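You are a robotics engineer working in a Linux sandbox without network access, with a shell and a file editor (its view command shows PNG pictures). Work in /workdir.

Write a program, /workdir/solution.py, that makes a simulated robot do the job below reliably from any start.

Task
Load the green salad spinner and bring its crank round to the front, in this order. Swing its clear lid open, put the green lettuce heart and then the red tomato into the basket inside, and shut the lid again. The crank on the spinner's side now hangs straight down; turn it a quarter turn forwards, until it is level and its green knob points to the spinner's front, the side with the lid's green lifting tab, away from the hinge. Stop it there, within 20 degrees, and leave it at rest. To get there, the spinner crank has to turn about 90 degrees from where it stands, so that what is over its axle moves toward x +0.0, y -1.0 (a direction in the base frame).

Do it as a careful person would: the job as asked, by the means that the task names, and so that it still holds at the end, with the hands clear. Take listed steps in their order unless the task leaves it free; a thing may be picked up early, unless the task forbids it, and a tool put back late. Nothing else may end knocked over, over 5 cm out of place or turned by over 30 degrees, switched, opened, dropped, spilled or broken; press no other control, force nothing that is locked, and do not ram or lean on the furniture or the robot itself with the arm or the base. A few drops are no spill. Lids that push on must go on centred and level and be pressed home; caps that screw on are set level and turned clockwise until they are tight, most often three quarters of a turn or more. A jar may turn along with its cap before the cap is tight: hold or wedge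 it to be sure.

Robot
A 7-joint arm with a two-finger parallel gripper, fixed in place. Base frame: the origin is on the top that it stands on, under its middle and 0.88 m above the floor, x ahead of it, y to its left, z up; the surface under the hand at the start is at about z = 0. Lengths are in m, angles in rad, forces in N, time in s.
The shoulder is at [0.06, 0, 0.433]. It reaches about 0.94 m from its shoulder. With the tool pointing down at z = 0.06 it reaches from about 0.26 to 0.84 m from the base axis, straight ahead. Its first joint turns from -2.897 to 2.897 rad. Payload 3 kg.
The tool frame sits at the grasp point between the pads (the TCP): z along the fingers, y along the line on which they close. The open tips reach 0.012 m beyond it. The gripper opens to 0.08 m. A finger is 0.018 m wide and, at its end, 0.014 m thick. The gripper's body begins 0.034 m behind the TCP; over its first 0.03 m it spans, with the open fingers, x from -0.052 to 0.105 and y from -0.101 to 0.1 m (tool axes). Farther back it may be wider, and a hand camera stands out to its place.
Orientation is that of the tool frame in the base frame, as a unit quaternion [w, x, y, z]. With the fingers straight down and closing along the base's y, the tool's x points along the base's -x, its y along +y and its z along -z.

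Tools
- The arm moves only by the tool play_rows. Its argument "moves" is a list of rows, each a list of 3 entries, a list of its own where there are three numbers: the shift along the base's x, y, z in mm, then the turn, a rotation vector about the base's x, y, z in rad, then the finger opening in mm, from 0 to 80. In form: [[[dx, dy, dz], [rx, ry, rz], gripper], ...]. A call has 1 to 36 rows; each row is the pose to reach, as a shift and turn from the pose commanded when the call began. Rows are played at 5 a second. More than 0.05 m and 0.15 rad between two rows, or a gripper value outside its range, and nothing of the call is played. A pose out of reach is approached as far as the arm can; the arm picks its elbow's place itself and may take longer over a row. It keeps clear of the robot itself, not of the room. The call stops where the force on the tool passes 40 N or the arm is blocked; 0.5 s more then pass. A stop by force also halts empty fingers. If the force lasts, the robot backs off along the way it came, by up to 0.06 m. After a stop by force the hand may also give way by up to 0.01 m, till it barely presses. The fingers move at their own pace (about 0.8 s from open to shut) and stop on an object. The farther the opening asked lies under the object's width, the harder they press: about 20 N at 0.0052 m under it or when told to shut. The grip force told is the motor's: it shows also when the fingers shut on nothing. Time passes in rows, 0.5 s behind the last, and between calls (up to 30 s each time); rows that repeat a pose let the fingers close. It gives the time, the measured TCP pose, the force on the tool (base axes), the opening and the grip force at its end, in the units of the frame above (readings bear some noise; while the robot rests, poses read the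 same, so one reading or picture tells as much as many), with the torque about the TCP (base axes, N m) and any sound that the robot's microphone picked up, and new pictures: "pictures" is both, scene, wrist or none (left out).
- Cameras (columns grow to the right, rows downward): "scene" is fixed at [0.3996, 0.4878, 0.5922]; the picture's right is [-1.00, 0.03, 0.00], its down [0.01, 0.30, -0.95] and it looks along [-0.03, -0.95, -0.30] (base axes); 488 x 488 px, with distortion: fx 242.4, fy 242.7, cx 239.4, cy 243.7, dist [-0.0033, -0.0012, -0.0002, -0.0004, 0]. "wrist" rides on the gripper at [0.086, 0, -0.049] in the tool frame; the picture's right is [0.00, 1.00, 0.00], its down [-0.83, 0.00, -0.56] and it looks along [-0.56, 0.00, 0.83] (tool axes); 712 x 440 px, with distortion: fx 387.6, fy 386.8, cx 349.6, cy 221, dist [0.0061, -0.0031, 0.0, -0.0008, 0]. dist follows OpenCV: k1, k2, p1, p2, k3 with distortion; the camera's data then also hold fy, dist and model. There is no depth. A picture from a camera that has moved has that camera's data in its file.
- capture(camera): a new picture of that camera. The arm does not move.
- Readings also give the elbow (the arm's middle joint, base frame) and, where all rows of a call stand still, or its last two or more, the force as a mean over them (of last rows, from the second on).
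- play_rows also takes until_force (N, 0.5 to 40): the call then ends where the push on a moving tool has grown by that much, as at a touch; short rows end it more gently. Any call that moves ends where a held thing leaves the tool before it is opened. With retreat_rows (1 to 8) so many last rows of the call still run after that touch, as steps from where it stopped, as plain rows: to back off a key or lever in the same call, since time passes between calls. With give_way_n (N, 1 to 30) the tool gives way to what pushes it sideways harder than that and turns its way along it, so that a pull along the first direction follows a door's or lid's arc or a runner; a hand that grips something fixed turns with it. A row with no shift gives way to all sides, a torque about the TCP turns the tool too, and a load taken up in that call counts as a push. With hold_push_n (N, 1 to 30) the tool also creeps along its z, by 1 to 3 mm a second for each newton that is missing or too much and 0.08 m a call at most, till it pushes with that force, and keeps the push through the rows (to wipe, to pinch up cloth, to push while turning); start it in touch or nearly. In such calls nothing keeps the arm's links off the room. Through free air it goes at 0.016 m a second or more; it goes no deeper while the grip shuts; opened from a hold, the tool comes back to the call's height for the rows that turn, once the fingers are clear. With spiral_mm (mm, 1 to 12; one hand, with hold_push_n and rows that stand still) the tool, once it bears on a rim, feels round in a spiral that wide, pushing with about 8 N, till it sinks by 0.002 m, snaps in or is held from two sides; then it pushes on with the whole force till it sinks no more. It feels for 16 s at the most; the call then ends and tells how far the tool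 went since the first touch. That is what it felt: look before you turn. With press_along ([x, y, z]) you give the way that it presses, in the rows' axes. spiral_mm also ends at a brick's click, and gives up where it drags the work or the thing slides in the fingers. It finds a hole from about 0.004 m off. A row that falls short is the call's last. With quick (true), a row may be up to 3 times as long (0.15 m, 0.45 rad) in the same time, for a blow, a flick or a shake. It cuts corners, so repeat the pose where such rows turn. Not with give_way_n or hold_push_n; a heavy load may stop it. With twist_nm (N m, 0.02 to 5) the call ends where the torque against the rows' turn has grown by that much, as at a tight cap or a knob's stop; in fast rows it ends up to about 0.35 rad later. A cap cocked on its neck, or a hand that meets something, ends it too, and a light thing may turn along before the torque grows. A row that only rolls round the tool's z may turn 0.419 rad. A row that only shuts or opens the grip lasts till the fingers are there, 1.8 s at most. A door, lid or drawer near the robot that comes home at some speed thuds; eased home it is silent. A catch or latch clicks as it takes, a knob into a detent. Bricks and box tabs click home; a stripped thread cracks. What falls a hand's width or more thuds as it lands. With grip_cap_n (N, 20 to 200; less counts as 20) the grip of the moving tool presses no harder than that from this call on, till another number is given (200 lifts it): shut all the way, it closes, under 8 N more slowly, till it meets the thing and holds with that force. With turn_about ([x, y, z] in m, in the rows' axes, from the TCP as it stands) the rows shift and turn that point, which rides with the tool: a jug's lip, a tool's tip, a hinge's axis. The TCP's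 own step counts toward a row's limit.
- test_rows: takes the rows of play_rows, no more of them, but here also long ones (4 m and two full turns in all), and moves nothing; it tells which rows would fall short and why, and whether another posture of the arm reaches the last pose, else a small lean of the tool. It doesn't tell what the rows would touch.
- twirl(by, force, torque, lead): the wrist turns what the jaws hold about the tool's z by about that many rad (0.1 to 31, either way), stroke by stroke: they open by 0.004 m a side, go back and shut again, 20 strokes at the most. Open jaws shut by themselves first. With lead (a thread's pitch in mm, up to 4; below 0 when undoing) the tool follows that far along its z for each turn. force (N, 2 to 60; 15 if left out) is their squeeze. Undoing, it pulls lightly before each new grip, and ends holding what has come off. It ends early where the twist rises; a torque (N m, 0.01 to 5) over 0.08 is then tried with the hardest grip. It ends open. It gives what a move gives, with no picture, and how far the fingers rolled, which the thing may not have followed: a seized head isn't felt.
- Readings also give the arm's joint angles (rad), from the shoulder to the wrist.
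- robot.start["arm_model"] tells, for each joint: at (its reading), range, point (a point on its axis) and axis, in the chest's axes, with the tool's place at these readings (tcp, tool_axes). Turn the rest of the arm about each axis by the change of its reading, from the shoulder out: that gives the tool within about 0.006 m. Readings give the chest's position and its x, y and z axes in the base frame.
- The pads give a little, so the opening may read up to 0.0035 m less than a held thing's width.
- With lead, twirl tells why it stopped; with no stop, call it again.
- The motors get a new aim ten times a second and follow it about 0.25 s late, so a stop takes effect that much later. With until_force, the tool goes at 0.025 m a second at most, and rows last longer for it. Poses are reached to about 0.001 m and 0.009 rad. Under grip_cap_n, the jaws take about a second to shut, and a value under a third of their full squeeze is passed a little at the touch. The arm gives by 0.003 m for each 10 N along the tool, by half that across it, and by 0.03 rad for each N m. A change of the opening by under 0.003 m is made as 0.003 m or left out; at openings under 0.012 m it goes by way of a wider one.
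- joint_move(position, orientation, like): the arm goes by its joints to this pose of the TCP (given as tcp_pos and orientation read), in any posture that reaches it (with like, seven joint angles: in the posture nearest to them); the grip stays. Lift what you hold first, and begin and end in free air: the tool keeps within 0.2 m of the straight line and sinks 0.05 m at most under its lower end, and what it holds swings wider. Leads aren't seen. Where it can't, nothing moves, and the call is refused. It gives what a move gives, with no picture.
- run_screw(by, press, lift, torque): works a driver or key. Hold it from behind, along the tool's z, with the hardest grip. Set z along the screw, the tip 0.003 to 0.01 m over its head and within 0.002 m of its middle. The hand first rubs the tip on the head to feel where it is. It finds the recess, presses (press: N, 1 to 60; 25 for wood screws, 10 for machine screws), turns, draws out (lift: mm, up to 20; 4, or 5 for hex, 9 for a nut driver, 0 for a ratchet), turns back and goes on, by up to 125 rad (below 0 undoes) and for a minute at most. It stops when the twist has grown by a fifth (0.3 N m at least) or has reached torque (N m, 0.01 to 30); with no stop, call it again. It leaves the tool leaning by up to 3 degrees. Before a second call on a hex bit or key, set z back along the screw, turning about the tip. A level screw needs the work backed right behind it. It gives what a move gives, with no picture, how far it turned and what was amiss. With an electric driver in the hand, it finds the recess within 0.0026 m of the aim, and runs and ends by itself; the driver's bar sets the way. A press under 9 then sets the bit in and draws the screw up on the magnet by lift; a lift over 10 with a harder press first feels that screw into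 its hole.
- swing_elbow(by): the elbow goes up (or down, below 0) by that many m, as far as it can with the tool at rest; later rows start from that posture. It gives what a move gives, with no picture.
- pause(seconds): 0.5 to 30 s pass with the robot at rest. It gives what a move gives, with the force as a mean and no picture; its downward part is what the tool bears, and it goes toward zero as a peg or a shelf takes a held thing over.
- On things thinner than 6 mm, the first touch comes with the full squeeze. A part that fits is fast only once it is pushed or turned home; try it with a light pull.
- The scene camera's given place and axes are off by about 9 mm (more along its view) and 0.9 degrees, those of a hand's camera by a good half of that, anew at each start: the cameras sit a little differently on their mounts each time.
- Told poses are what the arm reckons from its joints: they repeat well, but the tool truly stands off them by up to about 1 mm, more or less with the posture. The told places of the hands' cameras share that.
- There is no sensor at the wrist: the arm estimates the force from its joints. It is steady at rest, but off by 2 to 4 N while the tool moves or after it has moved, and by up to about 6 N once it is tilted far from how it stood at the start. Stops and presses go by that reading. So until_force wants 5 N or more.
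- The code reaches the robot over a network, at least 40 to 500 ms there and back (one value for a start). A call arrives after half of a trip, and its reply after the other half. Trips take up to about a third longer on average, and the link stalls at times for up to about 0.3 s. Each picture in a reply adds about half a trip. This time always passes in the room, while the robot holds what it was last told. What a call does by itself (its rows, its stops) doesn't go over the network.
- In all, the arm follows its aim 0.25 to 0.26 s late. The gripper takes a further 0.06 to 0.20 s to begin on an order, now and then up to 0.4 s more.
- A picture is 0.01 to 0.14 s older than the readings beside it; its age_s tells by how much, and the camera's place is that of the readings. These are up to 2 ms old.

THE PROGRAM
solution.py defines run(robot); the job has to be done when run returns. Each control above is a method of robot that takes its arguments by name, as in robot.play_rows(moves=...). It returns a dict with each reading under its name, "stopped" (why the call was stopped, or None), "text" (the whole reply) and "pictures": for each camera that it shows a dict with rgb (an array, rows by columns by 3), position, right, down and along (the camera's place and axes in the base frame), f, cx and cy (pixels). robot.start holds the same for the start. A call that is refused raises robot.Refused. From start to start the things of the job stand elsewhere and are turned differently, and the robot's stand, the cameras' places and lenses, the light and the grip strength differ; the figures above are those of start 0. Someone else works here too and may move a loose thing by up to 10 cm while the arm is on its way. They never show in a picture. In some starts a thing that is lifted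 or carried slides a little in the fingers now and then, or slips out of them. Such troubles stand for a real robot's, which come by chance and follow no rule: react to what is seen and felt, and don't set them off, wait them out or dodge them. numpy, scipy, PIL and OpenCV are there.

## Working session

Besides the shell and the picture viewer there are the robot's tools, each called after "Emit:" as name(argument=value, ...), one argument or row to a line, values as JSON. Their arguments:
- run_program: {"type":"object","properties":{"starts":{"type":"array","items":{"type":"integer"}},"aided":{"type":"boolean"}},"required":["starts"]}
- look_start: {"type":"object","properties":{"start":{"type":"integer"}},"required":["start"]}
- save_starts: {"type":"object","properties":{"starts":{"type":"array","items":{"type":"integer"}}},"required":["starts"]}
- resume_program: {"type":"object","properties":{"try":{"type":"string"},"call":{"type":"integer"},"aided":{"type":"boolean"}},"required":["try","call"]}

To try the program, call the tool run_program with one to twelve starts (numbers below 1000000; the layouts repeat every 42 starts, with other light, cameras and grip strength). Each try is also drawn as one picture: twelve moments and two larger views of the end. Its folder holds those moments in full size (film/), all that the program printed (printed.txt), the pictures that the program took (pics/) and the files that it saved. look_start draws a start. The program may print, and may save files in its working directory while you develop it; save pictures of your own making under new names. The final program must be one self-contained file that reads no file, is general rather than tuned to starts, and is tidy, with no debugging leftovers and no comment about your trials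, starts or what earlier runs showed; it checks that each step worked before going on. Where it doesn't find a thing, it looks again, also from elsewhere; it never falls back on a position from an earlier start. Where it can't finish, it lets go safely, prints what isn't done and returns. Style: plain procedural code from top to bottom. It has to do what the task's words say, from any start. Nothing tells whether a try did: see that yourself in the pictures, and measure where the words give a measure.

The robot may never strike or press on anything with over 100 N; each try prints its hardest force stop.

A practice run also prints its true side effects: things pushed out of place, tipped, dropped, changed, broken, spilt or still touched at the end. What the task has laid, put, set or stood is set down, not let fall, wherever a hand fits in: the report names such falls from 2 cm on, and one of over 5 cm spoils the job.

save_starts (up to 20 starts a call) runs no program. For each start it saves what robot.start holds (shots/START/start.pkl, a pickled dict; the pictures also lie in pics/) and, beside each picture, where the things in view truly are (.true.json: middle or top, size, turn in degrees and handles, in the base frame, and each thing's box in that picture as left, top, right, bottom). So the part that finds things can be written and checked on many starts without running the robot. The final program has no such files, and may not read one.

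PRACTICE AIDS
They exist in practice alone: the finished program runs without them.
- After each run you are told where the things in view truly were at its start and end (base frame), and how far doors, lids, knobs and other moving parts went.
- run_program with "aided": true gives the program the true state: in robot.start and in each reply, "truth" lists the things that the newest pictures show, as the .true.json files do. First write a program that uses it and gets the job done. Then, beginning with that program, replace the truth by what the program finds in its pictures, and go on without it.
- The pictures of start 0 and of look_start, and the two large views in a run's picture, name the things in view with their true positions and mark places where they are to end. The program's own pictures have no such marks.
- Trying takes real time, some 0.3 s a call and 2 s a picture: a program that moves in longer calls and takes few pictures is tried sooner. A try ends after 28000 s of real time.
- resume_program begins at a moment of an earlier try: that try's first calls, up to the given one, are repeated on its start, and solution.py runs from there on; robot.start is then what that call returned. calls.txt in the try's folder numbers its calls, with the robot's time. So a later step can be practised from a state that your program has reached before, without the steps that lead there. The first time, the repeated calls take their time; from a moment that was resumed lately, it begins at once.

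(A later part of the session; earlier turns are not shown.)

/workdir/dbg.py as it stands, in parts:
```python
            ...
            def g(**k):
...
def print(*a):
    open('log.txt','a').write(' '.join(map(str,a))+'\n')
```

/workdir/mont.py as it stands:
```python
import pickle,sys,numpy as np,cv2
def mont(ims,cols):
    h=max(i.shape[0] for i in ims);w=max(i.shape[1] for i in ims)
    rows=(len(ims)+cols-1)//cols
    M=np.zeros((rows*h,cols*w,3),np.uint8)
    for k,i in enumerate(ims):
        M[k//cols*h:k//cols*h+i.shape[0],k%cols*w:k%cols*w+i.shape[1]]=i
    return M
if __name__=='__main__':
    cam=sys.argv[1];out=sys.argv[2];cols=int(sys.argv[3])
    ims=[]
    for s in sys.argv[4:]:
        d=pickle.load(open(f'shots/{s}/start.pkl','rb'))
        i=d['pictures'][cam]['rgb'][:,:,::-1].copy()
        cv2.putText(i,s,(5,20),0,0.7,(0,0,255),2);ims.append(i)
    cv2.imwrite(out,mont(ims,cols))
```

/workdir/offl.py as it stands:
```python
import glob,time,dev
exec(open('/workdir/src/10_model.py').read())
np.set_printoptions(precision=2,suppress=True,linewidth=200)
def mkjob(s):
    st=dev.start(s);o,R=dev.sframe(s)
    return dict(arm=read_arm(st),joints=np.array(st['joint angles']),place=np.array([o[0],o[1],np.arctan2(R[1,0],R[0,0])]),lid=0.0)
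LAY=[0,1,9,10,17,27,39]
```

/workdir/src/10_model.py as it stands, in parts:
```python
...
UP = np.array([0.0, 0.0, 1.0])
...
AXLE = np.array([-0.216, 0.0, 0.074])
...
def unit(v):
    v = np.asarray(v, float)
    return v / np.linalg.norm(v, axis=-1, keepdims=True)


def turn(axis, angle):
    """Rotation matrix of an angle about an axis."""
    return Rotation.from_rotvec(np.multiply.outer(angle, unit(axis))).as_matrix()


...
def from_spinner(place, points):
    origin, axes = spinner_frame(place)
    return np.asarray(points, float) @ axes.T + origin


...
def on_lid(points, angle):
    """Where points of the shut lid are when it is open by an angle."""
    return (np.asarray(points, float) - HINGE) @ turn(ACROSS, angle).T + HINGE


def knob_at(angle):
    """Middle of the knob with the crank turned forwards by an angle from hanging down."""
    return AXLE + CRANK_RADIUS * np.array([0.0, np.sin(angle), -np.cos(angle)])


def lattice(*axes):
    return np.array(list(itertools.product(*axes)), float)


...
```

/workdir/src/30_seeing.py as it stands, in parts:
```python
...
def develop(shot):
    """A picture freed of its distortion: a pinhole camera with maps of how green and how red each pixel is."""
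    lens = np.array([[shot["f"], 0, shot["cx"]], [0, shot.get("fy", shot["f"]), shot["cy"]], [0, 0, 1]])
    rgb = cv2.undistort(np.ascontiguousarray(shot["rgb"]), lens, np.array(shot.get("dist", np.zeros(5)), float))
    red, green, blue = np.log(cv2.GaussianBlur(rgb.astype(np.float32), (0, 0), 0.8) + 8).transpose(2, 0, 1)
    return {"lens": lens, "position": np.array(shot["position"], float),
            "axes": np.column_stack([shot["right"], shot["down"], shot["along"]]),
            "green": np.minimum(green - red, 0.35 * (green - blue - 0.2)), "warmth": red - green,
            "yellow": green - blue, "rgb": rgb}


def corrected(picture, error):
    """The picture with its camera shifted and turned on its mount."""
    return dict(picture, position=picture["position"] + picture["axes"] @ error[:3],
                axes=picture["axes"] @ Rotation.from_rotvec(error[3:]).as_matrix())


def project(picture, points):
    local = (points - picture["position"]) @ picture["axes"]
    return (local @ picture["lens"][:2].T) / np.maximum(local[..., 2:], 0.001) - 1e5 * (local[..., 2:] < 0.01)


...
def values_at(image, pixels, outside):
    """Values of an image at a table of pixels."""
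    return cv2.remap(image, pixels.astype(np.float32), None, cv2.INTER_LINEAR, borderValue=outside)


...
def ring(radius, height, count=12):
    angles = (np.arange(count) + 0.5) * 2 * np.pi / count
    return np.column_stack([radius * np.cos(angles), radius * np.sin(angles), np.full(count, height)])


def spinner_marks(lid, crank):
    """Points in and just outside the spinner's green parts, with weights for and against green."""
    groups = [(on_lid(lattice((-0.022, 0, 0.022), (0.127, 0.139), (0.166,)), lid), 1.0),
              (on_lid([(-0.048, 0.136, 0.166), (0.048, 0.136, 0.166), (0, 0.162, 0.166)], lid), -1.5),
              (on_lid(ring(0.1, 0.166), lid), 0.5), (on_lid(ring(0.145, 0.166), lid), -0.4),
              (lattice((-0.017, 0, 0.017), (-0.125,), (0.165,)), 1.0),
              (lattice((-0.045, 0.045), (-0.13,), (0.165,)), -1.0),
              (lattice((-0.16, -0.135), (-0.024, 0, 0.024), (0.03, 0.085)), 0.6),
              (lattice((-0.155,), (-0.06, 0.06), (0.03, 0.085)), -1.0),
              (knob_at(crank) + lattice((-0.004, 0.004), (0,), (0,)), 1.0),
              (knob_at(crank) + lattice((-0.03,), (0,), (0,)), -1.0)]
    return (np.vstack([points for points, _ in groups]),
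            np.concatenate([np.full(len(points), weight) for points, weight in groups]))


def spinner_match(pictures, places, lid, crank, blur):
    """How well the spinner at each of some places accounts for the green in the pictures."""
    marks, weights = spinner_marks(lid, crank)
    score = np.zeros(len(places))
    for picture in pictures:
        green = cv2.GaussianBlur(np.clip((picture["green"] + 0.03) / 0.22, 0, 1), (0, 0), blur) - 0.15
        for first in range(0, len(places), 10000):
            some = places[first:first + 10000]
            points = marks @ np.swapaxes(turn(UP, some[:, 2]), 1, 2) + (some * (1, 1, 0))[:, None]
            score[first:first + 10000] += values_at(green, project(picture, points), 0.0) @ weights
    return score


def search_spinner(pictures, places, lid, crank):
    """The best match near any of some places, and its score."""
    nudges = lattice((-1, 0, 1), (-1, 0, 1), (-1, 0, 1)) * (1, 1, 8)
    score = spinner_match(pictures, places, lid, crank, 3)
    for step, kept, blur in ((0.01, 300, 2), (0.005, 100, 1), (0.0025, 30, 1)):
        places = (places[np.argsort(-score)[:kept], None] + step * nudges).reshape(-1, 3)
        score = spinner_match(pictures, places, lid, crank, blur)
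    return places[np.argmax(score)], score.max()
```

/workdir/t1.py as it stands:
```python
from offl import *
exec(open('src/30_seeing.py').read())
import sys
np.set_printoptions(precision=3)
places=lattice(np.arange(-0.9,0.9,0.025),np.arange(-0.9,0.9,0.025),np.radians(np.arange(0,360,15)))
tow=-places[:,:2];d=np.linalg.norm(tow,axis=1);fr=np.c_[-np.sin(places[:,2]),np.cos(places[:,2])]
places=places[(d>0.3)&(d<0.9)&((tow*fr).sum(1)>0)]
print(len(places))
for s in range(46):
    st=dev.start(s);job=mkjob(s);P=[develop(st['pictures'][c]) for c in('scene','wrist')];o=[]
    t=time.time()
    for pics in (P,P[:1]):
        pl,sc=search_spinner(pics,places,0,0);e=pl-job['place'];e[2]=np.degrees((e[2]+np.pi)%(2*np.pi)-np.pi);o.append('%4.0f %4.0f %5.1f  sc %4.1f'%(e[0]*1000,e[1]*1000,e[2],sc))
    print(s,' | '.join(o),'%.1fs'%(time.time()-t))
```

View /workdir/my/a.png

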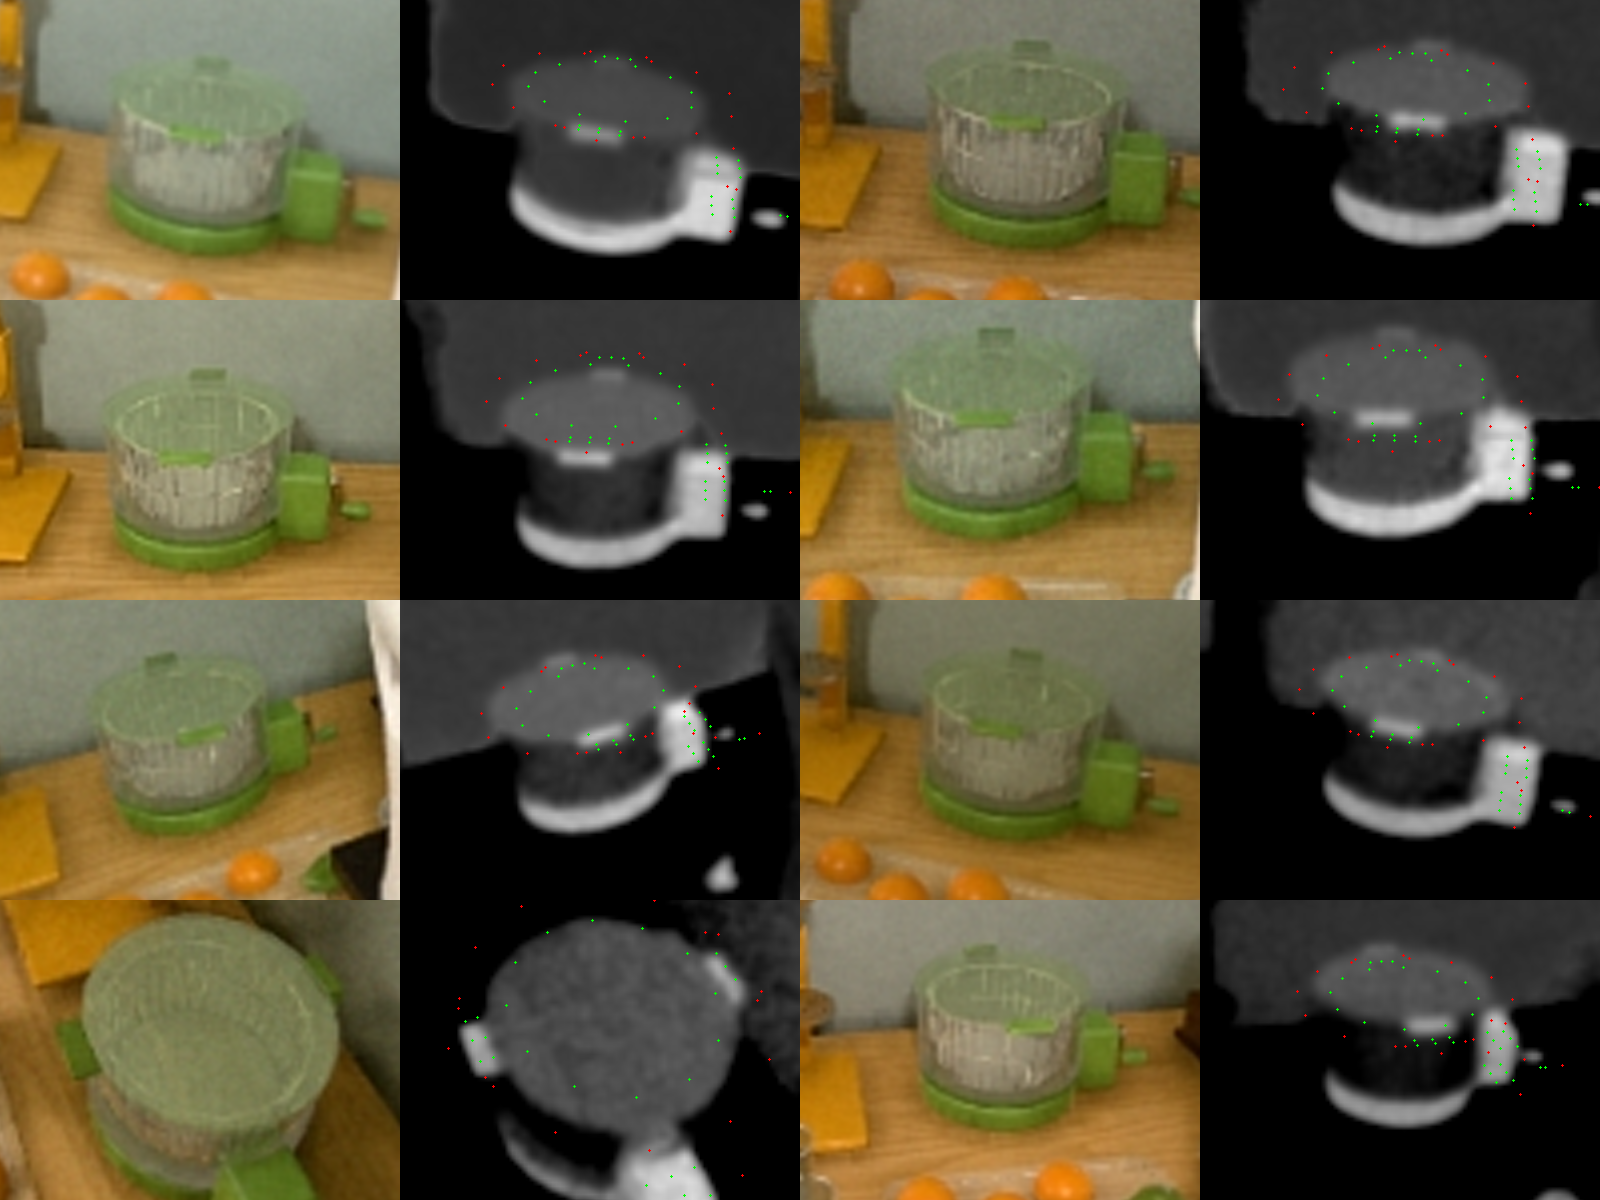

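```bash
cd /workdir && python3 - <<'E'
s=open('src/30_seeing.py').read()
a=s.index("def spinner_marks");b=s.index("def search_spinner")
s=s[:a]+'''def spinner_marks(lid, crank):
    """Points in the spinner's green parts, and their weights."""
    groups = [(on_lid(lattice((-0.022, 0, 0.022), (0.127, 0.139), (0.166,)), lid), 1.0),
              (on_lid(ring(0.1, 0.166), lid), 1.0),
              (ring(0.103, 0.013, 20), 1.0),
              (lattice((-0.017, 0, 0.017), (-0.125,), (0.165,)), 1.0),
              (lattice((-0.16, -0.125), (-0.024, 0.024), (0.015, 0.05, 0.085)), 0.6),
              (knob_at(crank) + lattice((0, 0.008), (0,), (0,)), 1.5)]
    return (np.vstack([points for points, _ in groups]),
            np.concatenate([np.full(len(points), weight) for points, weight in groups]))


def spinner_match(pictures, places, lid, crank, blur):
    """How well the spinner at each of some places accounts for the green in the pictures."""
    marks, weights = spinner_marks(lid, crank)
    score = np.zeros(len(places))
    for picture in pictures:
        green = np.clip((picture["green"] + 0.03) / 0.22, 0, 1)
        green = cv2.GaussianBlur(green, (0, 0), blur) - 0.7 * cv2.GaussianBlur(green, (0, 0), picture["lens"][0, 0] / 20) - 0.1
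        for first in range(0, len(places), 10000):
            some = places[first:first + 10000]
            points = marks @ np.swapaxes(turn(UP, some[:, 2]), 1, 2) + (some * (1, 1, 0))[:, None]
            score[first:first + 10000] += values_at(green, project(picture, points), 0.0) @ weights
    return score


'''+s[b:]
open('src/30_seeing.py','w').write(s)
E
python3 t1.py | awk '{printf "%s%s", $0, (NR%2?"\n":"      ")}'
```

```text
43320
0   -7    0   0.0  sc 19.4 |   15   13  -1.1  sc 12.1 0.6s      1    3    0   1.1  sc 22.2 |   13   23   0.0  sc 11.3 0.6s
2   10  -25  -8.1  sc 15.6 |    8  -30   0.0  sc 13.8 0.6s      3    5   -5   0.0  sc 26.2 |    0  -17  -1.1  sc 12.1 0.6s
4  -12   -2   3.4  sc 10.4 |  -12  -20  -1.1  sc 10.9 0.7s      5   10  -12   3.4  sc 13.3 |   15  -27  -1.1  sc 12.2 0.6s
6   -7  -10   0.0  sc 23.6 |  -10  -17  -1.1  sc  9.7 0.6s      7    8  -32   1.1  sc 11.4 |   10  -35   0.0  sc 11.7 0.6s
8   -2   -7  -1.1  sc 12.8 |   -7  -17  -1.1  sc  7.8 0.6s      9   -5  -10  -1.1  sc 16.6 |   10   15  -2.3  sc 11.6 0.5s
10   -5   -2   0.0  sc 17.7 |   -5   -5   0.0  sc  8.5 0.6s      11   13  -10   0.0  sc 22.0 |   15  -17   0.0  sc 13.4 0.5s
12    5   -2   0.0  sc 11.5 |  -10  -32  -1.1  sc  7.5 0.5s      13    5    5  -1.1  sc 11.7 |    5    8  -1.1  sc 11.4 0.5s
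14   -2   -7  -1.1  sc 20.3 |  -15  -17  -2.3  sc  9.6 0.5s      15   15   -5   0.0  sc 20.2 |   18   -7   0.0  sc 11.0 0.5s
16   -2   -2  -2.3  sc  8.1 |    3    8  -2.3  sc  4.5 0.6s      17   13    8   1.1  sc 10.9 |  -12   25   0.0  sc  9.6 0.5s
18    0  -10   1.1  sc 11.4 |   20  -35   0.0  sc  7.4 0.6s      19   10    5  -2.3  sc 16.3 |   10    8  -2.3  sc 10.5 0.6s
20   -7  -40  -1.1  sc 14.9 |   -7  -40  -1.1  sc 13.2 0.5s      21   10    0  -1.1  sc 20.5 |    5  -12   0.0  sc 12.6 0.5s
22    5    0   0.0  sc 18.4 |   23    3   0.0  sc 12.8 0.7s      23    0    0  -1.1  sc 16.5 |    0   -5  -1.1  sc 10.4 0.5s
24    5   -2   1.1  sc 15.7 |    8  -20   0.0  sc 10.9 0.6s      25  -22  -32  -2.3  sc 13.0 |  -22  -32  -2.3  sc 13.0 0.5s
26    8    8  -1.1  sc 23.1 |    5    8   0.0  sc  9.2 0.6s      27    7    2   0.0  sc 20.3 |   15   -1   0.0  sc 10.1 0.5s
28   -2  -25  -1.1  sc 11.1 |   -5  -25  -2.3  sc 10.4 0.5s      29    0  -55  -1.1  sc 14.2 |   -2  -55   0.0  sc 14.2 0.5s
30   -2   -5   0.0  sc 23.5 |   -2  -10  -1.1  sc 12.4 0.6s      31    0   -7   0.0  sc 26.3 |    0   -2  -2.3  sc 11.3 0.5s
32  -10   -7  -1.1  sc 26.1 |  -10  -17  -1.1  sc 12.8 0.6s      33    0    0  -1.1  sc 17.0 |  -10  -27  -1.1  sc 11.9 0.6s
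34   10   -2  -1.1  sc 11.8 |  -10  -55  -1.1  sc 11.5 0.5s      35    5  -10   1.1  sc 15.5 |    8   30   0.0  sc 10.0 0.6s
36  -10   -5   0.0  sc 22.8 |  -10  -10   0.0  sc 11.9 0.6s      37    3    0   0.0  sc 14.3 |    0  -15  -1.1  sc 12.0 0.6s
38    8   38  -2.3  sc  9.5 |    5   35  -1.1  sc 10.1 0.6s      39   -4  -46  34.6  sc  7.1 |   26  -38  -1.1  sc  6.5 0.6s
40   -5   -5   1.1  sc 17.2 |   -7  -12  -1.1  sc 12.0 0.7s      41   -7  -80  -3.4  sc 13.0 |   -7  -77  -2.3  sc 13.0 0.6s
42    5  -55  -2.3  sc 12.1 |    5  -52  -1.1  sc 12.0 0.6s      43    5    5  -1.1  sc 25.0 |   -2   18  -1.1  sc 12.1 0.5s
44   18  -42   1.1  sc 13.7 |   13  -45   0.0  sc 14.5 0.6s      45   20  -60  -1.1  sc  8.3 |   20  -57   0.0  sc  8.5 0.6s
```

```bash
cd /workdir && cat >> src/30_seeing.py <<'E'


def rounded_box(low, high, radius):
    directions = lattice(*[(-1, -0.4, 0, 0.4, 1)] * 3)
    directions = unit(directions[np.abs(directions).max(1) == 1])
    corners = lattice((-1, 1), (-1, 1), (-1, 1))
    inner = np.add(low, high) / 2 + corners * (np.subtract(high, low) / 2 - radius)
    return np.vstack([corner + radius * directions[(directions * side >= 0).all(1)]
                      for corner, side in zip(inner, corners)])


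TAB_SHAPE = rounded_box((-0.03, 0.12, 0.162), (0.03, 0.145, 0.169), 0.002)
HINGE_SHAPE = rounded_box((-0.025, -0.133, 0.148), (0.025, -0.117, 0.17), 0.003)
GEARBOX_SHAPE = rounded_box((-0.169, -0.034, 0.0), (-0.105, 0.034, 0.097), 0.01)
KNOB_SHAPE = np.vstack([ring(radius, u - AXLE[0], 16)[:, ::-1] for u, radius
                        in ((-0.186, 0.005), (-0.205, 0.0105), (-0.215, 0.012), (-0.222, 0.0105), (-0.226, 0.007))])


def green_parts(state):
    """Points that span the tab, hinge, gearbox and knob, for a state (x, y, yaw, lid angle, crank angle)."""
    shapes = on_lid(TAB_SHAPE, state[3]), HINGE_SHAPE, GEARBOX_SHAPE, KNOB_SHAPE + knob_at(state[4])
    return [from_spinner(state, shape) for shape in shapes]


def outline(pixels, spacing):
    """Spots along the convex outline of some pixels, as weights on those pixels, and outward normals."""
    corners = cv2.convexHull(pixels.astype(np.float32), clockwise=False, returnPoints=False)[:, 0]
    sides = pixels[np.roll(corners, -1)] - pixels[corners]
    lengths = np.linalg.norm(sides, axis=1)
    ends = np.cumsum(lengths)
    spots = np.arange(spacing / 2, ends[-1], spacing)
    side = np.searchsorted(ends, spots)
    share = (ends[side] - spots) / lengths[side]
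    weights = np.zeros((len(spots), len(pixels)))
    weights[np.arange(len(spots)), corners[side]] = share
    weights[np.arange(len(spots)), np.roll(corners, -1)[side]] = 1 - share
    return weights, unit(sides[side, ::-1] * (1, -1))


def find_edges(picture, state, reach):
    """For each green part: spots on its outline, their normals, and where the picture's green ends near them."""
    found = []
    for part in green_parts(state):
        pixels = project(picture, part)
        span = np.ptp(pixels, axis=0).max()
        if not 8 < span < 600 or np.abs(pixels).max() > 2000:
            found.append((np.zeros((0, len(part))), np.zeros((0, 2)), np.zeros((0, 2))))
            continue
        weights, normals = outline(pixels, max(3, span / 16))
        width = max(2, reach * picture["lens"][0, 0] / np.linalg.norm(part[0] - picture["position"]))
        offsets = np.arange(-width - 2, width + 2.1, 0.25)
        lines = (weights @ pixels)[:, None] + offsets[:, None] * normals[:, None]
        green = cv2.blur(values_at(picture["green"], lines, np.nan), (5, 1))
        drop = np.nan_to_num((green[:, :-16] - green[:, 16:]) * (green[:, :-16] > 0.1))
        peak = drop.argmax(1)
        rows = np.arange(len(peak))
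        clear = (drop[rows, peak] > 0.06) & (peak > 0) & (peak < drop.shape[1] - 1)
        found.append((weights[clear], normals[clear], lines[rows, peak + 8][clear]))
    return found


def edge_gaps(picture, state, edges):
    """Distances in pixels from the outlines of the green parts to the edges that were found for them."""
    return [((weights @ project(picture, part) - spots) * normals).sum(1)
            for part, (weights, normals, spots) in zip(green_parts(state), edges)]


def fit_spinner(pictures, guess, doubt):
    """Fit the state and the camera's error on its mount to the edges; also count the good edges of each part."""
    def misfit(change):
        x = guess + doubt * change
        gaps = [edge_gaps(corrected(picture, x[5:]), x, seen) for picture, seen in zip(pictures, edges)]
        gaps = np.concatenate(list(itertools.chain(*gaps)))
        return np.concatenate([0.5 * np.sign(gaps) * scale * np.sqrt(np.log1p((gaps / scale) ** 2)), change])

    change = np.zeros(11)
    for reach, scale in ((0.014, 6), (0.008, 3), (0.004, 2), (0.002, 1.2), (0.002, 1.2)):
        x = guess + doubt * change
        edges = [find_edges(corrected(picture, x[5:]), x, reach) for picture in pictures]
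        change = least_squares(misfit, change, max_nfev=15).x
    x = guess + doubt * change
    counts = [[(np.abs(gaps) < 1.5).sum() for gaps in edge_gaps(corrected(picture, x[5:]), x, seen)]
              for picture, seen in zip(pictures, edges)]
    return x, np.array(counts)
E
cat > vis.py <<'E'
from offl import *
from mont import mont
import pickle,sys
exec(open('/workdir/src/30_seeing.py').read())
np.set_printoptions(precision=3)
def shots(run,tags=None):
    out=[]
    for f in sorted(glob.glob('/workdir/runs/%s/shot_*.pkl'%run)):
        d=pickle.load(open(f,'rb'))
        if tags and d['tag'] not in tags:continue
        T=d['truth'];L=T['spinner lid'];a=np.array(L['axis']);yaw=np.arctan2(a[1],a[0]);o=np.array(L['pivot'])+turn(UP,yaw)@[0,0.125,0]
        d['state']=np.array([o[0],o[1],yaw,np.radians(L['now']),np.radians(T.get('spinner crank',{'now':90})['now']-90)]);d['p']=develop(d['pic']);d['name']=f.split('shot_')[1][:-4];out.append(d)
    return out
def crop(p,x,k,size=260,reach=0.002):
    p=corrected(p,x[5:]);px=project(p,green_parts(x)[k]);c=(px.min(0)+px.max(0))/2;z=min(8,0.72*size/np.ptp(px,axis=0).max())
    M=np.float32([[z,0,size/2-z*c[0]],[0,z,size/2-z*c[1]]]);im=cv2.warpAffine(p['rgb'][:,:,::-1],M,(size,size),flags=cv2.INTER_CUBIC)
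    h=cv2.convexHull(np.float32(px@M[:,:2].T+M[:,2]));cv2.polylines(im,[np.int32(h*16)],True,(255,0,255),1,cv2.LINE_AA,4)
    for s in find_edges(p,x,reach)[k][2]:cv2.circle(im,tuple(np.int32((M[:,:2]@s+M[:,2])*16).tolist()),20,(255,255,0),-1,cv2.LINE_AA,4)
    return im
def err(x,t):
    e=x[:5]-t[:5];e[2]=(e[2]+np.pi)%(2*np.pi)-np.pi;return '%5.1f %5.1f yaw %5.2f lid %5.2f crank %5.1f'%(e[0]*1000,e[1]*1000,*np.degrees(e[2:]))
CAL=np.array([0.02,0.02,0.1,0.001,0.05,0.005,0.005,0.005,0.01,0.01,0.01])
E
cat > t3.py <<'E'
from vis import *
ims=[]
for run in('016_start0','016_start1','016_start10','016_start17'):
    D=shots(run,['spinner']);t=time.time()
    x,c=fit_spinner([d['p'] for d in D],np.r_[D[0]['state']+[0.004,-0.003,0.02,0,0],np.zeros(6)],CAL)
    print(run,err(x,D[0]['state']),(x[5:]*1000).round(1),c.tolist(),'%.1fs'%(time.time()-t))
    if run in('016_start1','016_start17'):
        for k in(0,1,2,3):
            for d in D:ims.append(crop(d['p'],x,k))
print(np.load('my/he0.npy')*1000)
cv2.imwrite('my/a.png',mont(ims,6))
E
python3 t3.py
```

```text
016_start0  -1.0  -0.1 yaw -0.32 lid -0.01 crank   0.5 [-2.  -0.4 -4.1 -7.1  4.2 -0.1] [[25, 12, 25, 21], [43, 23, 35, 26], [42, 0, 12, 24]] 0.3s
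016_start1   0.2  -2.1 yaw -0.35 lid  0.02 crank  -0.5 [-1.6  2.7 14.1  0.4 -1.  -0.7] [[35, 17, 25, 24], [38, 23, 33, 30], [42, 0, 7, 28]] 0.3s
016_start10   0.6  -0.6 yaw  0.04 lid  0.01 crank   1.3 [ 1.4 -1.2 10.7  2.9 -9.3  3.4] [[41, 21, 24, 23], [37, 27, 13, 31], [44, 0, 6, 21]] 0.3s
016_start17   1.2  -1.2 yaw -0.33 lid -0.00 crank   1.3 [-6.8 -3.  -5.7 10.4 -3.   0.4] [[40, 22, 30, 23], [43, 27, 31, 28], [44, 0, 7, 26]] 0.3s
[-2.674 -1.201 -5.093 -9.865  4.374  0.641]
```

View /workdir/my/a.png

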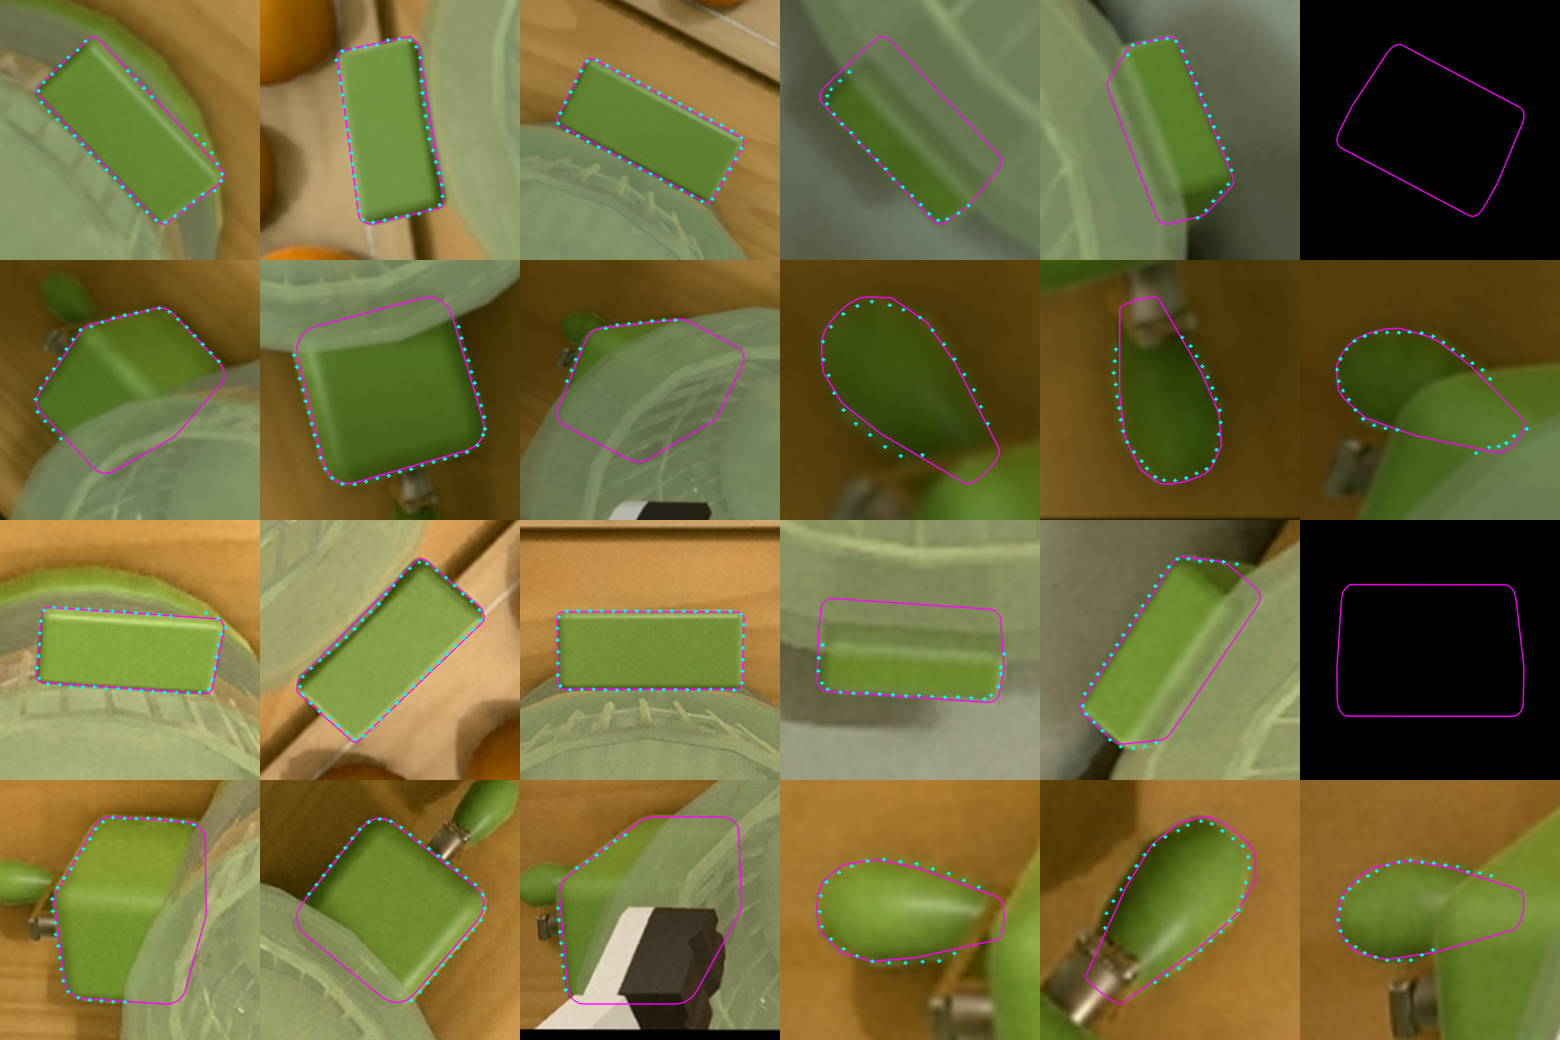

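```bash
cd /workdir && cat > t4.py <<'E'
from vis import *
import vis
G=vis.__dict__
def setgeo(g):
    G['TAB_SHAPE']=rounded_box((-g[0],g[1],g[3]),(g[0],g[2],g[4]),0.002)
    G['HINGE_SHAPE']=rounded_box((-g[5],g[6],g[8]),(g[5],g[7],g[9]),0.003)
    G['GEARBOX_SHAPE']=rounded_box((g[10],-g[11],g[12]),(-0.105,g[11],g[13]),g[14])
    d=rounded_box((-1,-1,-1),(1,1,1),1);G['KNOB_SHAPE']=d*(g[16],g[17],g[17])+(g[15]-AXLE[0],0,0)
g0=np.array([.03,.12,.145,.162,.169,.025,-.133,-.117,.148,.17,-.169,.034,0,.097,.01,-.208,.018,.012])
runs=('016_start0','016_start1','016_start17','016_start10');D=[shots(r,['spinner','crank','lid','first']) for r in runs];D[3]=D[3][:4]
D=[[d for d in ds if not(d['tag']=='lid' and d['gap']<0.07)] for ds in D]
setgeo(g0);C=[]
for r in runs:
    S=shots(r,['spinner']);C.append(np.r_[fit_spinner([d['p'] for d in S],np.r_[S[0]['state'],np.zeros(6)],CAL)[0][5:],0])
z=np.r_[g0,np.ravel(C)]
def cam(p,c):
    q=corrected(p,c[:6]);q['lens']=p['lens']*[[1+c[6],1,1],[1,1+c[6],1],[1,1,1]];return q
def res(z):
    setgeo(z[:18]);o=[]
    for i,ds in enumerate(D):
        for d,e in zip(ds,E[i]):o+=edge_gaps(cam(d['p'],z[18+7*i:25+7*i]),d['state'],e)
    return np.r_[np.concatenate(o),(z[:18]-g0)/0.002,z[24::7]/0.002]
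for reach in(0.005,0.003,0.002):
    setgeo(z[:18]);E=[[find_edges(cam(d['p'],z[18+7*i:25+7*i]),d['state'],reach) for d in ds] for i,ds in enumerate(D)]
    z=least_squares(res,z,loss='cauchy',f_scale=1.0,x_scale=0.001,max_nfev=12).x
    print(np.median(abs(res(z))),(z[:18]*1000).round(1))
print((z[18:].reshape(-1,7)*1000).round(1));np.save('my/cal016.npy',z[18:].reshape(-1,7))
E
python3 t4.py
```

```text
0.7993527324357572 [  29.4  119.   143.8  162.9  169.9   24.5 -134.8 -117.1  154.9  169.  -168.8   34.     3.2  100.2    9.8 -208.4   20.6   12. ]
0.7463564278310649 [  29.4  119.   143.8  162.9  169.9   24.4 -134.9 -116.1  157.4  169.1 -168.5   34.     3.1  100.3    9.4 -208.1   21.5   12.1]
0.710160906524625 [  29.4  119.   143.8  162.9  169.9   24.5 -135.  -114.9  159.7  169.2 -168.7   34.1    3.3  100.6    9.7 -207.9   21.9   12.1]
[[ -2.8  -1.9  -2.8 -10.1   4.2   1.1  -2.8]
 [ -1.9   3.5  14.5   1.7   0.5   3.6  -3. ]
 [ -9.7  -1.6  -5.   13.4   3.5  -4.    0.2]
 [  2.   -0.7  11.5   3.4  -9.8   4.9  -0.4]]
```

```bash
cd /workdir && python3 - <<'E'
s=open('src/30_seeing.py').read()
a=s.index("TAB_SHAPE =");b=s.index("def green_parts")
s=s[:a]+'''TAB_SHAPE = rounded_box((-0.0295, 0.119, 0.163), (0.0295, 0.144, 0.17), 0.002)
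HINGE_SHAPE = rounded_box((-0.0245, -0.135, 0.159), (0.0245, -0.115, 0.1695), 0.003)
GEARBOX_SHAPE = rounded_box((-0.1687, -0.034, 0.003), (-0.105, 0.034, 0.1005), 0.01)
KNOB_SHAPE = rounded_box((-1, -1, -1), (1, 1, 1), 1) * (0.022, 0.012, 0.012) + (0.008, 0, 0)


'''+s[b:]
open('src/30_seeing.py','w').write(s)
E
cat > t5.py <<'E'
from vis import *
rng=np.random.default_rng(0)
for run in('016_start0','016_start1','016_start17'):
    D=shots(run,['spinner'])
    x,c=fit_spinner([d['p'] for d in D],np.r_[D[0]['state']+[0.004,-0.003,0.02,0,0],np.zeros(6)],CAL)
    print(run,err(x,D[0]['state']),(x[5:]*1000).round(1));ce=x[5:]
    D=shots(run,['lid','basket','crank']);i=0
    while i<len(D):
        d=D[i];n=2 if d['tag']=='crank' else 1;g=np.r_[d['state']+rng.normal(0,1,5)*[.002,.002,.01,.015,.1 if n==2 else 0],ce]
        x,c=fit_spinner([e['p'] for e in D[i:i+n]],g,np.r_[0.01,0.01,0.05,0.05 if d['tag']=='lid' else 0.01,0.3 if n==2 else 0.05,np.full(6,1e-4)]);i+=n
        if run!='016_start17' or d['tag']!='basket':print('  ',d['name'],'%3.0f'%np.degrees(d['state'][3]),err(x,d['state']),c.tolist())
E
python3 t5.py
```

```text
016_start0  -0.9   1.2 yaw -0.02 lid  0.01 crank  -0.0 [-2.6 -0.9 -4.6 -8.1  5.3 -1.1]
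   06_lid  -0  -0.7   0.4 yaw -0.10 lid -0.02 crank  -1.6 [[44, 0, 15, 20]]
   07_lid  33  -0.7   0.1 yaw  0.08 lid -0.27 crank  -0.8 [[40, 0, 12, 20]]
   08_lid  33  -0.7   0.4 yaw  0.14 lid -0.11 crank  -1.2 [[39, 20, 19, 19]]
   09_lid  65  -0.8   1.8 yaw  0.55 lid  0.02 crank  -0.0 [[35, 29, 21, 0]]
   10_lid  65  -0.4   0.4 yaw  0.18 lid -0.08 crank  -0.0 [[33, 43, 0, 0]]
   11_lid  97  -0.5  -1.8 yaw  0.16 lid -0.84 crank  -0.0 [[41, 0, 0, 0]]
   16_basket  97  -0.9   1.8 yaw  0.15 lid  0.46 crank   0.0 [[0, 26, 14, 0]]
   21_basket  97  -0.9   2.1 yaw  0.21 lid  0.67 crank   0.0 [[0, 26, 14, 0]]
   22_lid  97  -0.5  -1.2 yaw  0.21 lid -0.61 crank   0.0 [[38, 0, 0, 0]]
   23_lid  64  -0.5   0.0 yaw  0.15 lid -0.11 crank   0.0 [[29, 43, 0, 0]]
   24_lid  64  -1.9   7.4 yaw  2.48 lid  1.28 crank   0.0 [[20, 30, 22, 0]]
   25_lid  32  -0.5   0.3 yaw  0.16 lid -0.17 crank  -0.7 [[39, 20, 26, 20]]
   26_lid  32  -0.1   0.5 yaw  0.09 lid -0.15 crank  -1.2 [[39, 0, 11, 20]]
   27_lid   0  -0.6   0.6 yaw -0.08 lid -0.05 crank  -1.5 [[44, 0, 15, 20]]
   28_crank   0   0.7  -6.9 yaw -3.98 lid -0.53 crank  -8.0 [[0, 11, 14, 27], [0, 0, 21, 29]]
   30_crank  -0   1.0   4.9 yaw  0.68 lid  0.04 crank  -0.4 [[0, 0, 23, 34], [0, 0, 24, 28]]
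   32_crank  -0   1.2   5.1 yaw  1.21 lid -0.94 crank   0.4 [[0, 0, 25, 26], [0, 0, 21, 32]]
016_start1   0.3  -1.0 yaw -0.14 lid  0.02 crank  -1.2 [-2.2  2.4 14.1  0.1  0.2 -0.9]
   06_lid  -0   0.3  -2.1 yaw -0.01 lid -0.03 crank  -1.2 [[44, 0, 13, 19]]
   07_lid  33   0.3  -2.4 yaw  0.09 lid -0.17 crank   0.4 [[40, 0, 19, 19]]
   08_lid  33   0.3  -1.2 yaw  0.17 lid  0.13 crank  -0.8 [[37, 20, 28, 21]]
   09_lid  65  -0.3  -8.0 yaw -2.36 lid -1.41 crank  -2.4 [[22, 26, 32, 19]]
   10_lid  65   2.0 -12.3 yaw  0.59 lid -1.06 crank  -0.0 [[21, 7, 0, 0]]
   11_lid  97   0.4  -3.5 yaw  0.07 lid -0.72 crank   0.0 [[44, 0, 0, 0]]
   27_basket  97   0.7  -1.3 yaw  0.08 lid  0.73 crank  -1.1 [[0, 27, 15, 8]]
   43_basket  97   0.8  -1.2 yaw  0.05 lid -1.23 crank  -1.2 [[0, 26, 15, 7]]
   59_basket  97   0.4  -1.5 yaw -0.00 lid -0.49 crank  -1.2 [[0, 27, 15, 6]]
   64_basket  97   0.9  -1.3 yaw  0.09 lid  1.14 crank  -1.3 [[0, 27, 15, 7]]
   65_lid  97   0.4  -4.3 yaw  0.11 lid -0.84 crank   0.0 [[44, 0, 0, 0]]
   66_lid  64   0.3  -0.2 yaw  0.05 lid  0.12 crank   0.0 [[40, 0, 0, 0]]
   67_lid  64   0.4  -1.6 yaw -0.08 lid -0.06 crank  -0.7 [[35, 29, 30, 19]]
   68_lid  32   0.4  -0.4 yaw  0.26 lid  0.09 crank  -0.8 [[36, 20, 28, 21]]
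   69_lid  32  -0.2  -1.6 yaw  0.12 lid -0.21 crank   0.1 [[40, 0, 15, 19]]
   70_lid   0   0.1  -1.9 yaw -0.00 lid -0.04 crank  -1.1 [[44, 0, 11, 20]]
   71_crank   0   1.8  -0.2 yaw  0.17 lid  1.42 crank  -1.3 [[0, 0, 17, 33], [0, 0, 21, 30]]
   73_crank  -0   3.6   3.0 yaw  1.15 lid  0.32 crank   1.6 [[0, 0, 28, 23], [0, 0, 21, 29]]
   75_crank  -0   2.2   1.7 yaw  0.96 lid -1.66 crank   1.0 [[0, 0, 26, 24], [0, 0, 21, 27]]
016_start17   0.1  -1.2 yaw -0.30 lid -0.00 crank  -0.1 [-6.9 -3.2 -5.8  9.2 -3.1  2.1]
   06_lid  -0   0.9  -1.7 yaw -0.18 lid  0.01 crank   1.7 [[44, 0, 1, 19]]
   07_lid  32   0.0  -1.7 yaw -0.05 lid  0.15 crank   1.3 [[42, 0, 15, 14]]
   08_lid  32   1.4  -1.2 yaw  0.30 lid  0.07 crank   0.0 [[19, 26, 0, 0]]
   09_lid  65  -0.5  -1.6 yaw -0.55 lid  0.31 crank  -0.0 [[40, 0, 0, 0]]
   10_lid  65  -0.6  -1.6 yaw -0.61 lid  0.33 crank  -0.0 [[40, 0, 0, 0]]
   11_lid  97   8.3  -1.4 yaw -0.23 lid -1.89 crank  -0.0 [[43, 0, 0, 0]]
   65_lid  97   7.4  -1.2 yaw -0.23 lid -1.69 crank   0.0 [[42, 0, 0, 0]]
   66_lid  64  -0.6  -2.0 yaw -0.42 lid  0.32 crank   0.0 [[40, 0, 0, 0]]
   67_lid  64  -0.8  -2.2 yaw -0.36 lid  0.35 crank   0.0 [[40, 0, 0, 0]]
   68_lid  32   2.4  -1.8 yaw  0.37 lid  0.03 crank   0.0 [[19, 25, 0, 0]]
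   69_lid  32   0.3  -1.8 yaw -0.03 lid  0.05 crank   1.7 [[42, 0, 16, 14]]
   70_lid   0   1.3  -2.2 yaw -0.20 lid  0.07 crank   1.7 [[44, 0, 1, 19]]
   71_crank   0   1.7   0.8 yaw -0.58 lid -0.30 crank  -1.2 [[0, 0, 27, 28], [0, 21, 20, 26]]
   73_crank  -0   1.5   2.0 yaw -0.82 lid -1.22 crank  -1.8 [[0, 0, 27, 24], [0, 21, 20, 28]]
   75_crank  -0   1.1   0.7 yaw -0.36 lid -1.15 crank   1.4 [[0, 0, 28, 26], [0, 20, 20, 24]]
```

```bash
cd /workdir && cat > t6.py <<'E'
from vis import *
C=np.load('my/cal016.npy');ims=[]
for run,c,names in(('016_start0',C[0],'08_lid 09_lid 10_lid 16_basket 24_lid 28_crank'),('016_start1',C[1],'09_lid 10_lid 27_basket 68_lid 03_spinner 02_spinner')):
    for d in shots(run):
        if d['name'] in names.split():ims.append(crop(d['p'],np.r_[d['state'],c[:6]],1))
for d in shots('016_start0',['crank']):ims.append(crop(d['p'],np.r_[d['state'],C[0][:6]],2))
cv2.imwrite('my/a.png',mont(ims,6))
E
python3 t6.py
```

```text
(no output)
```

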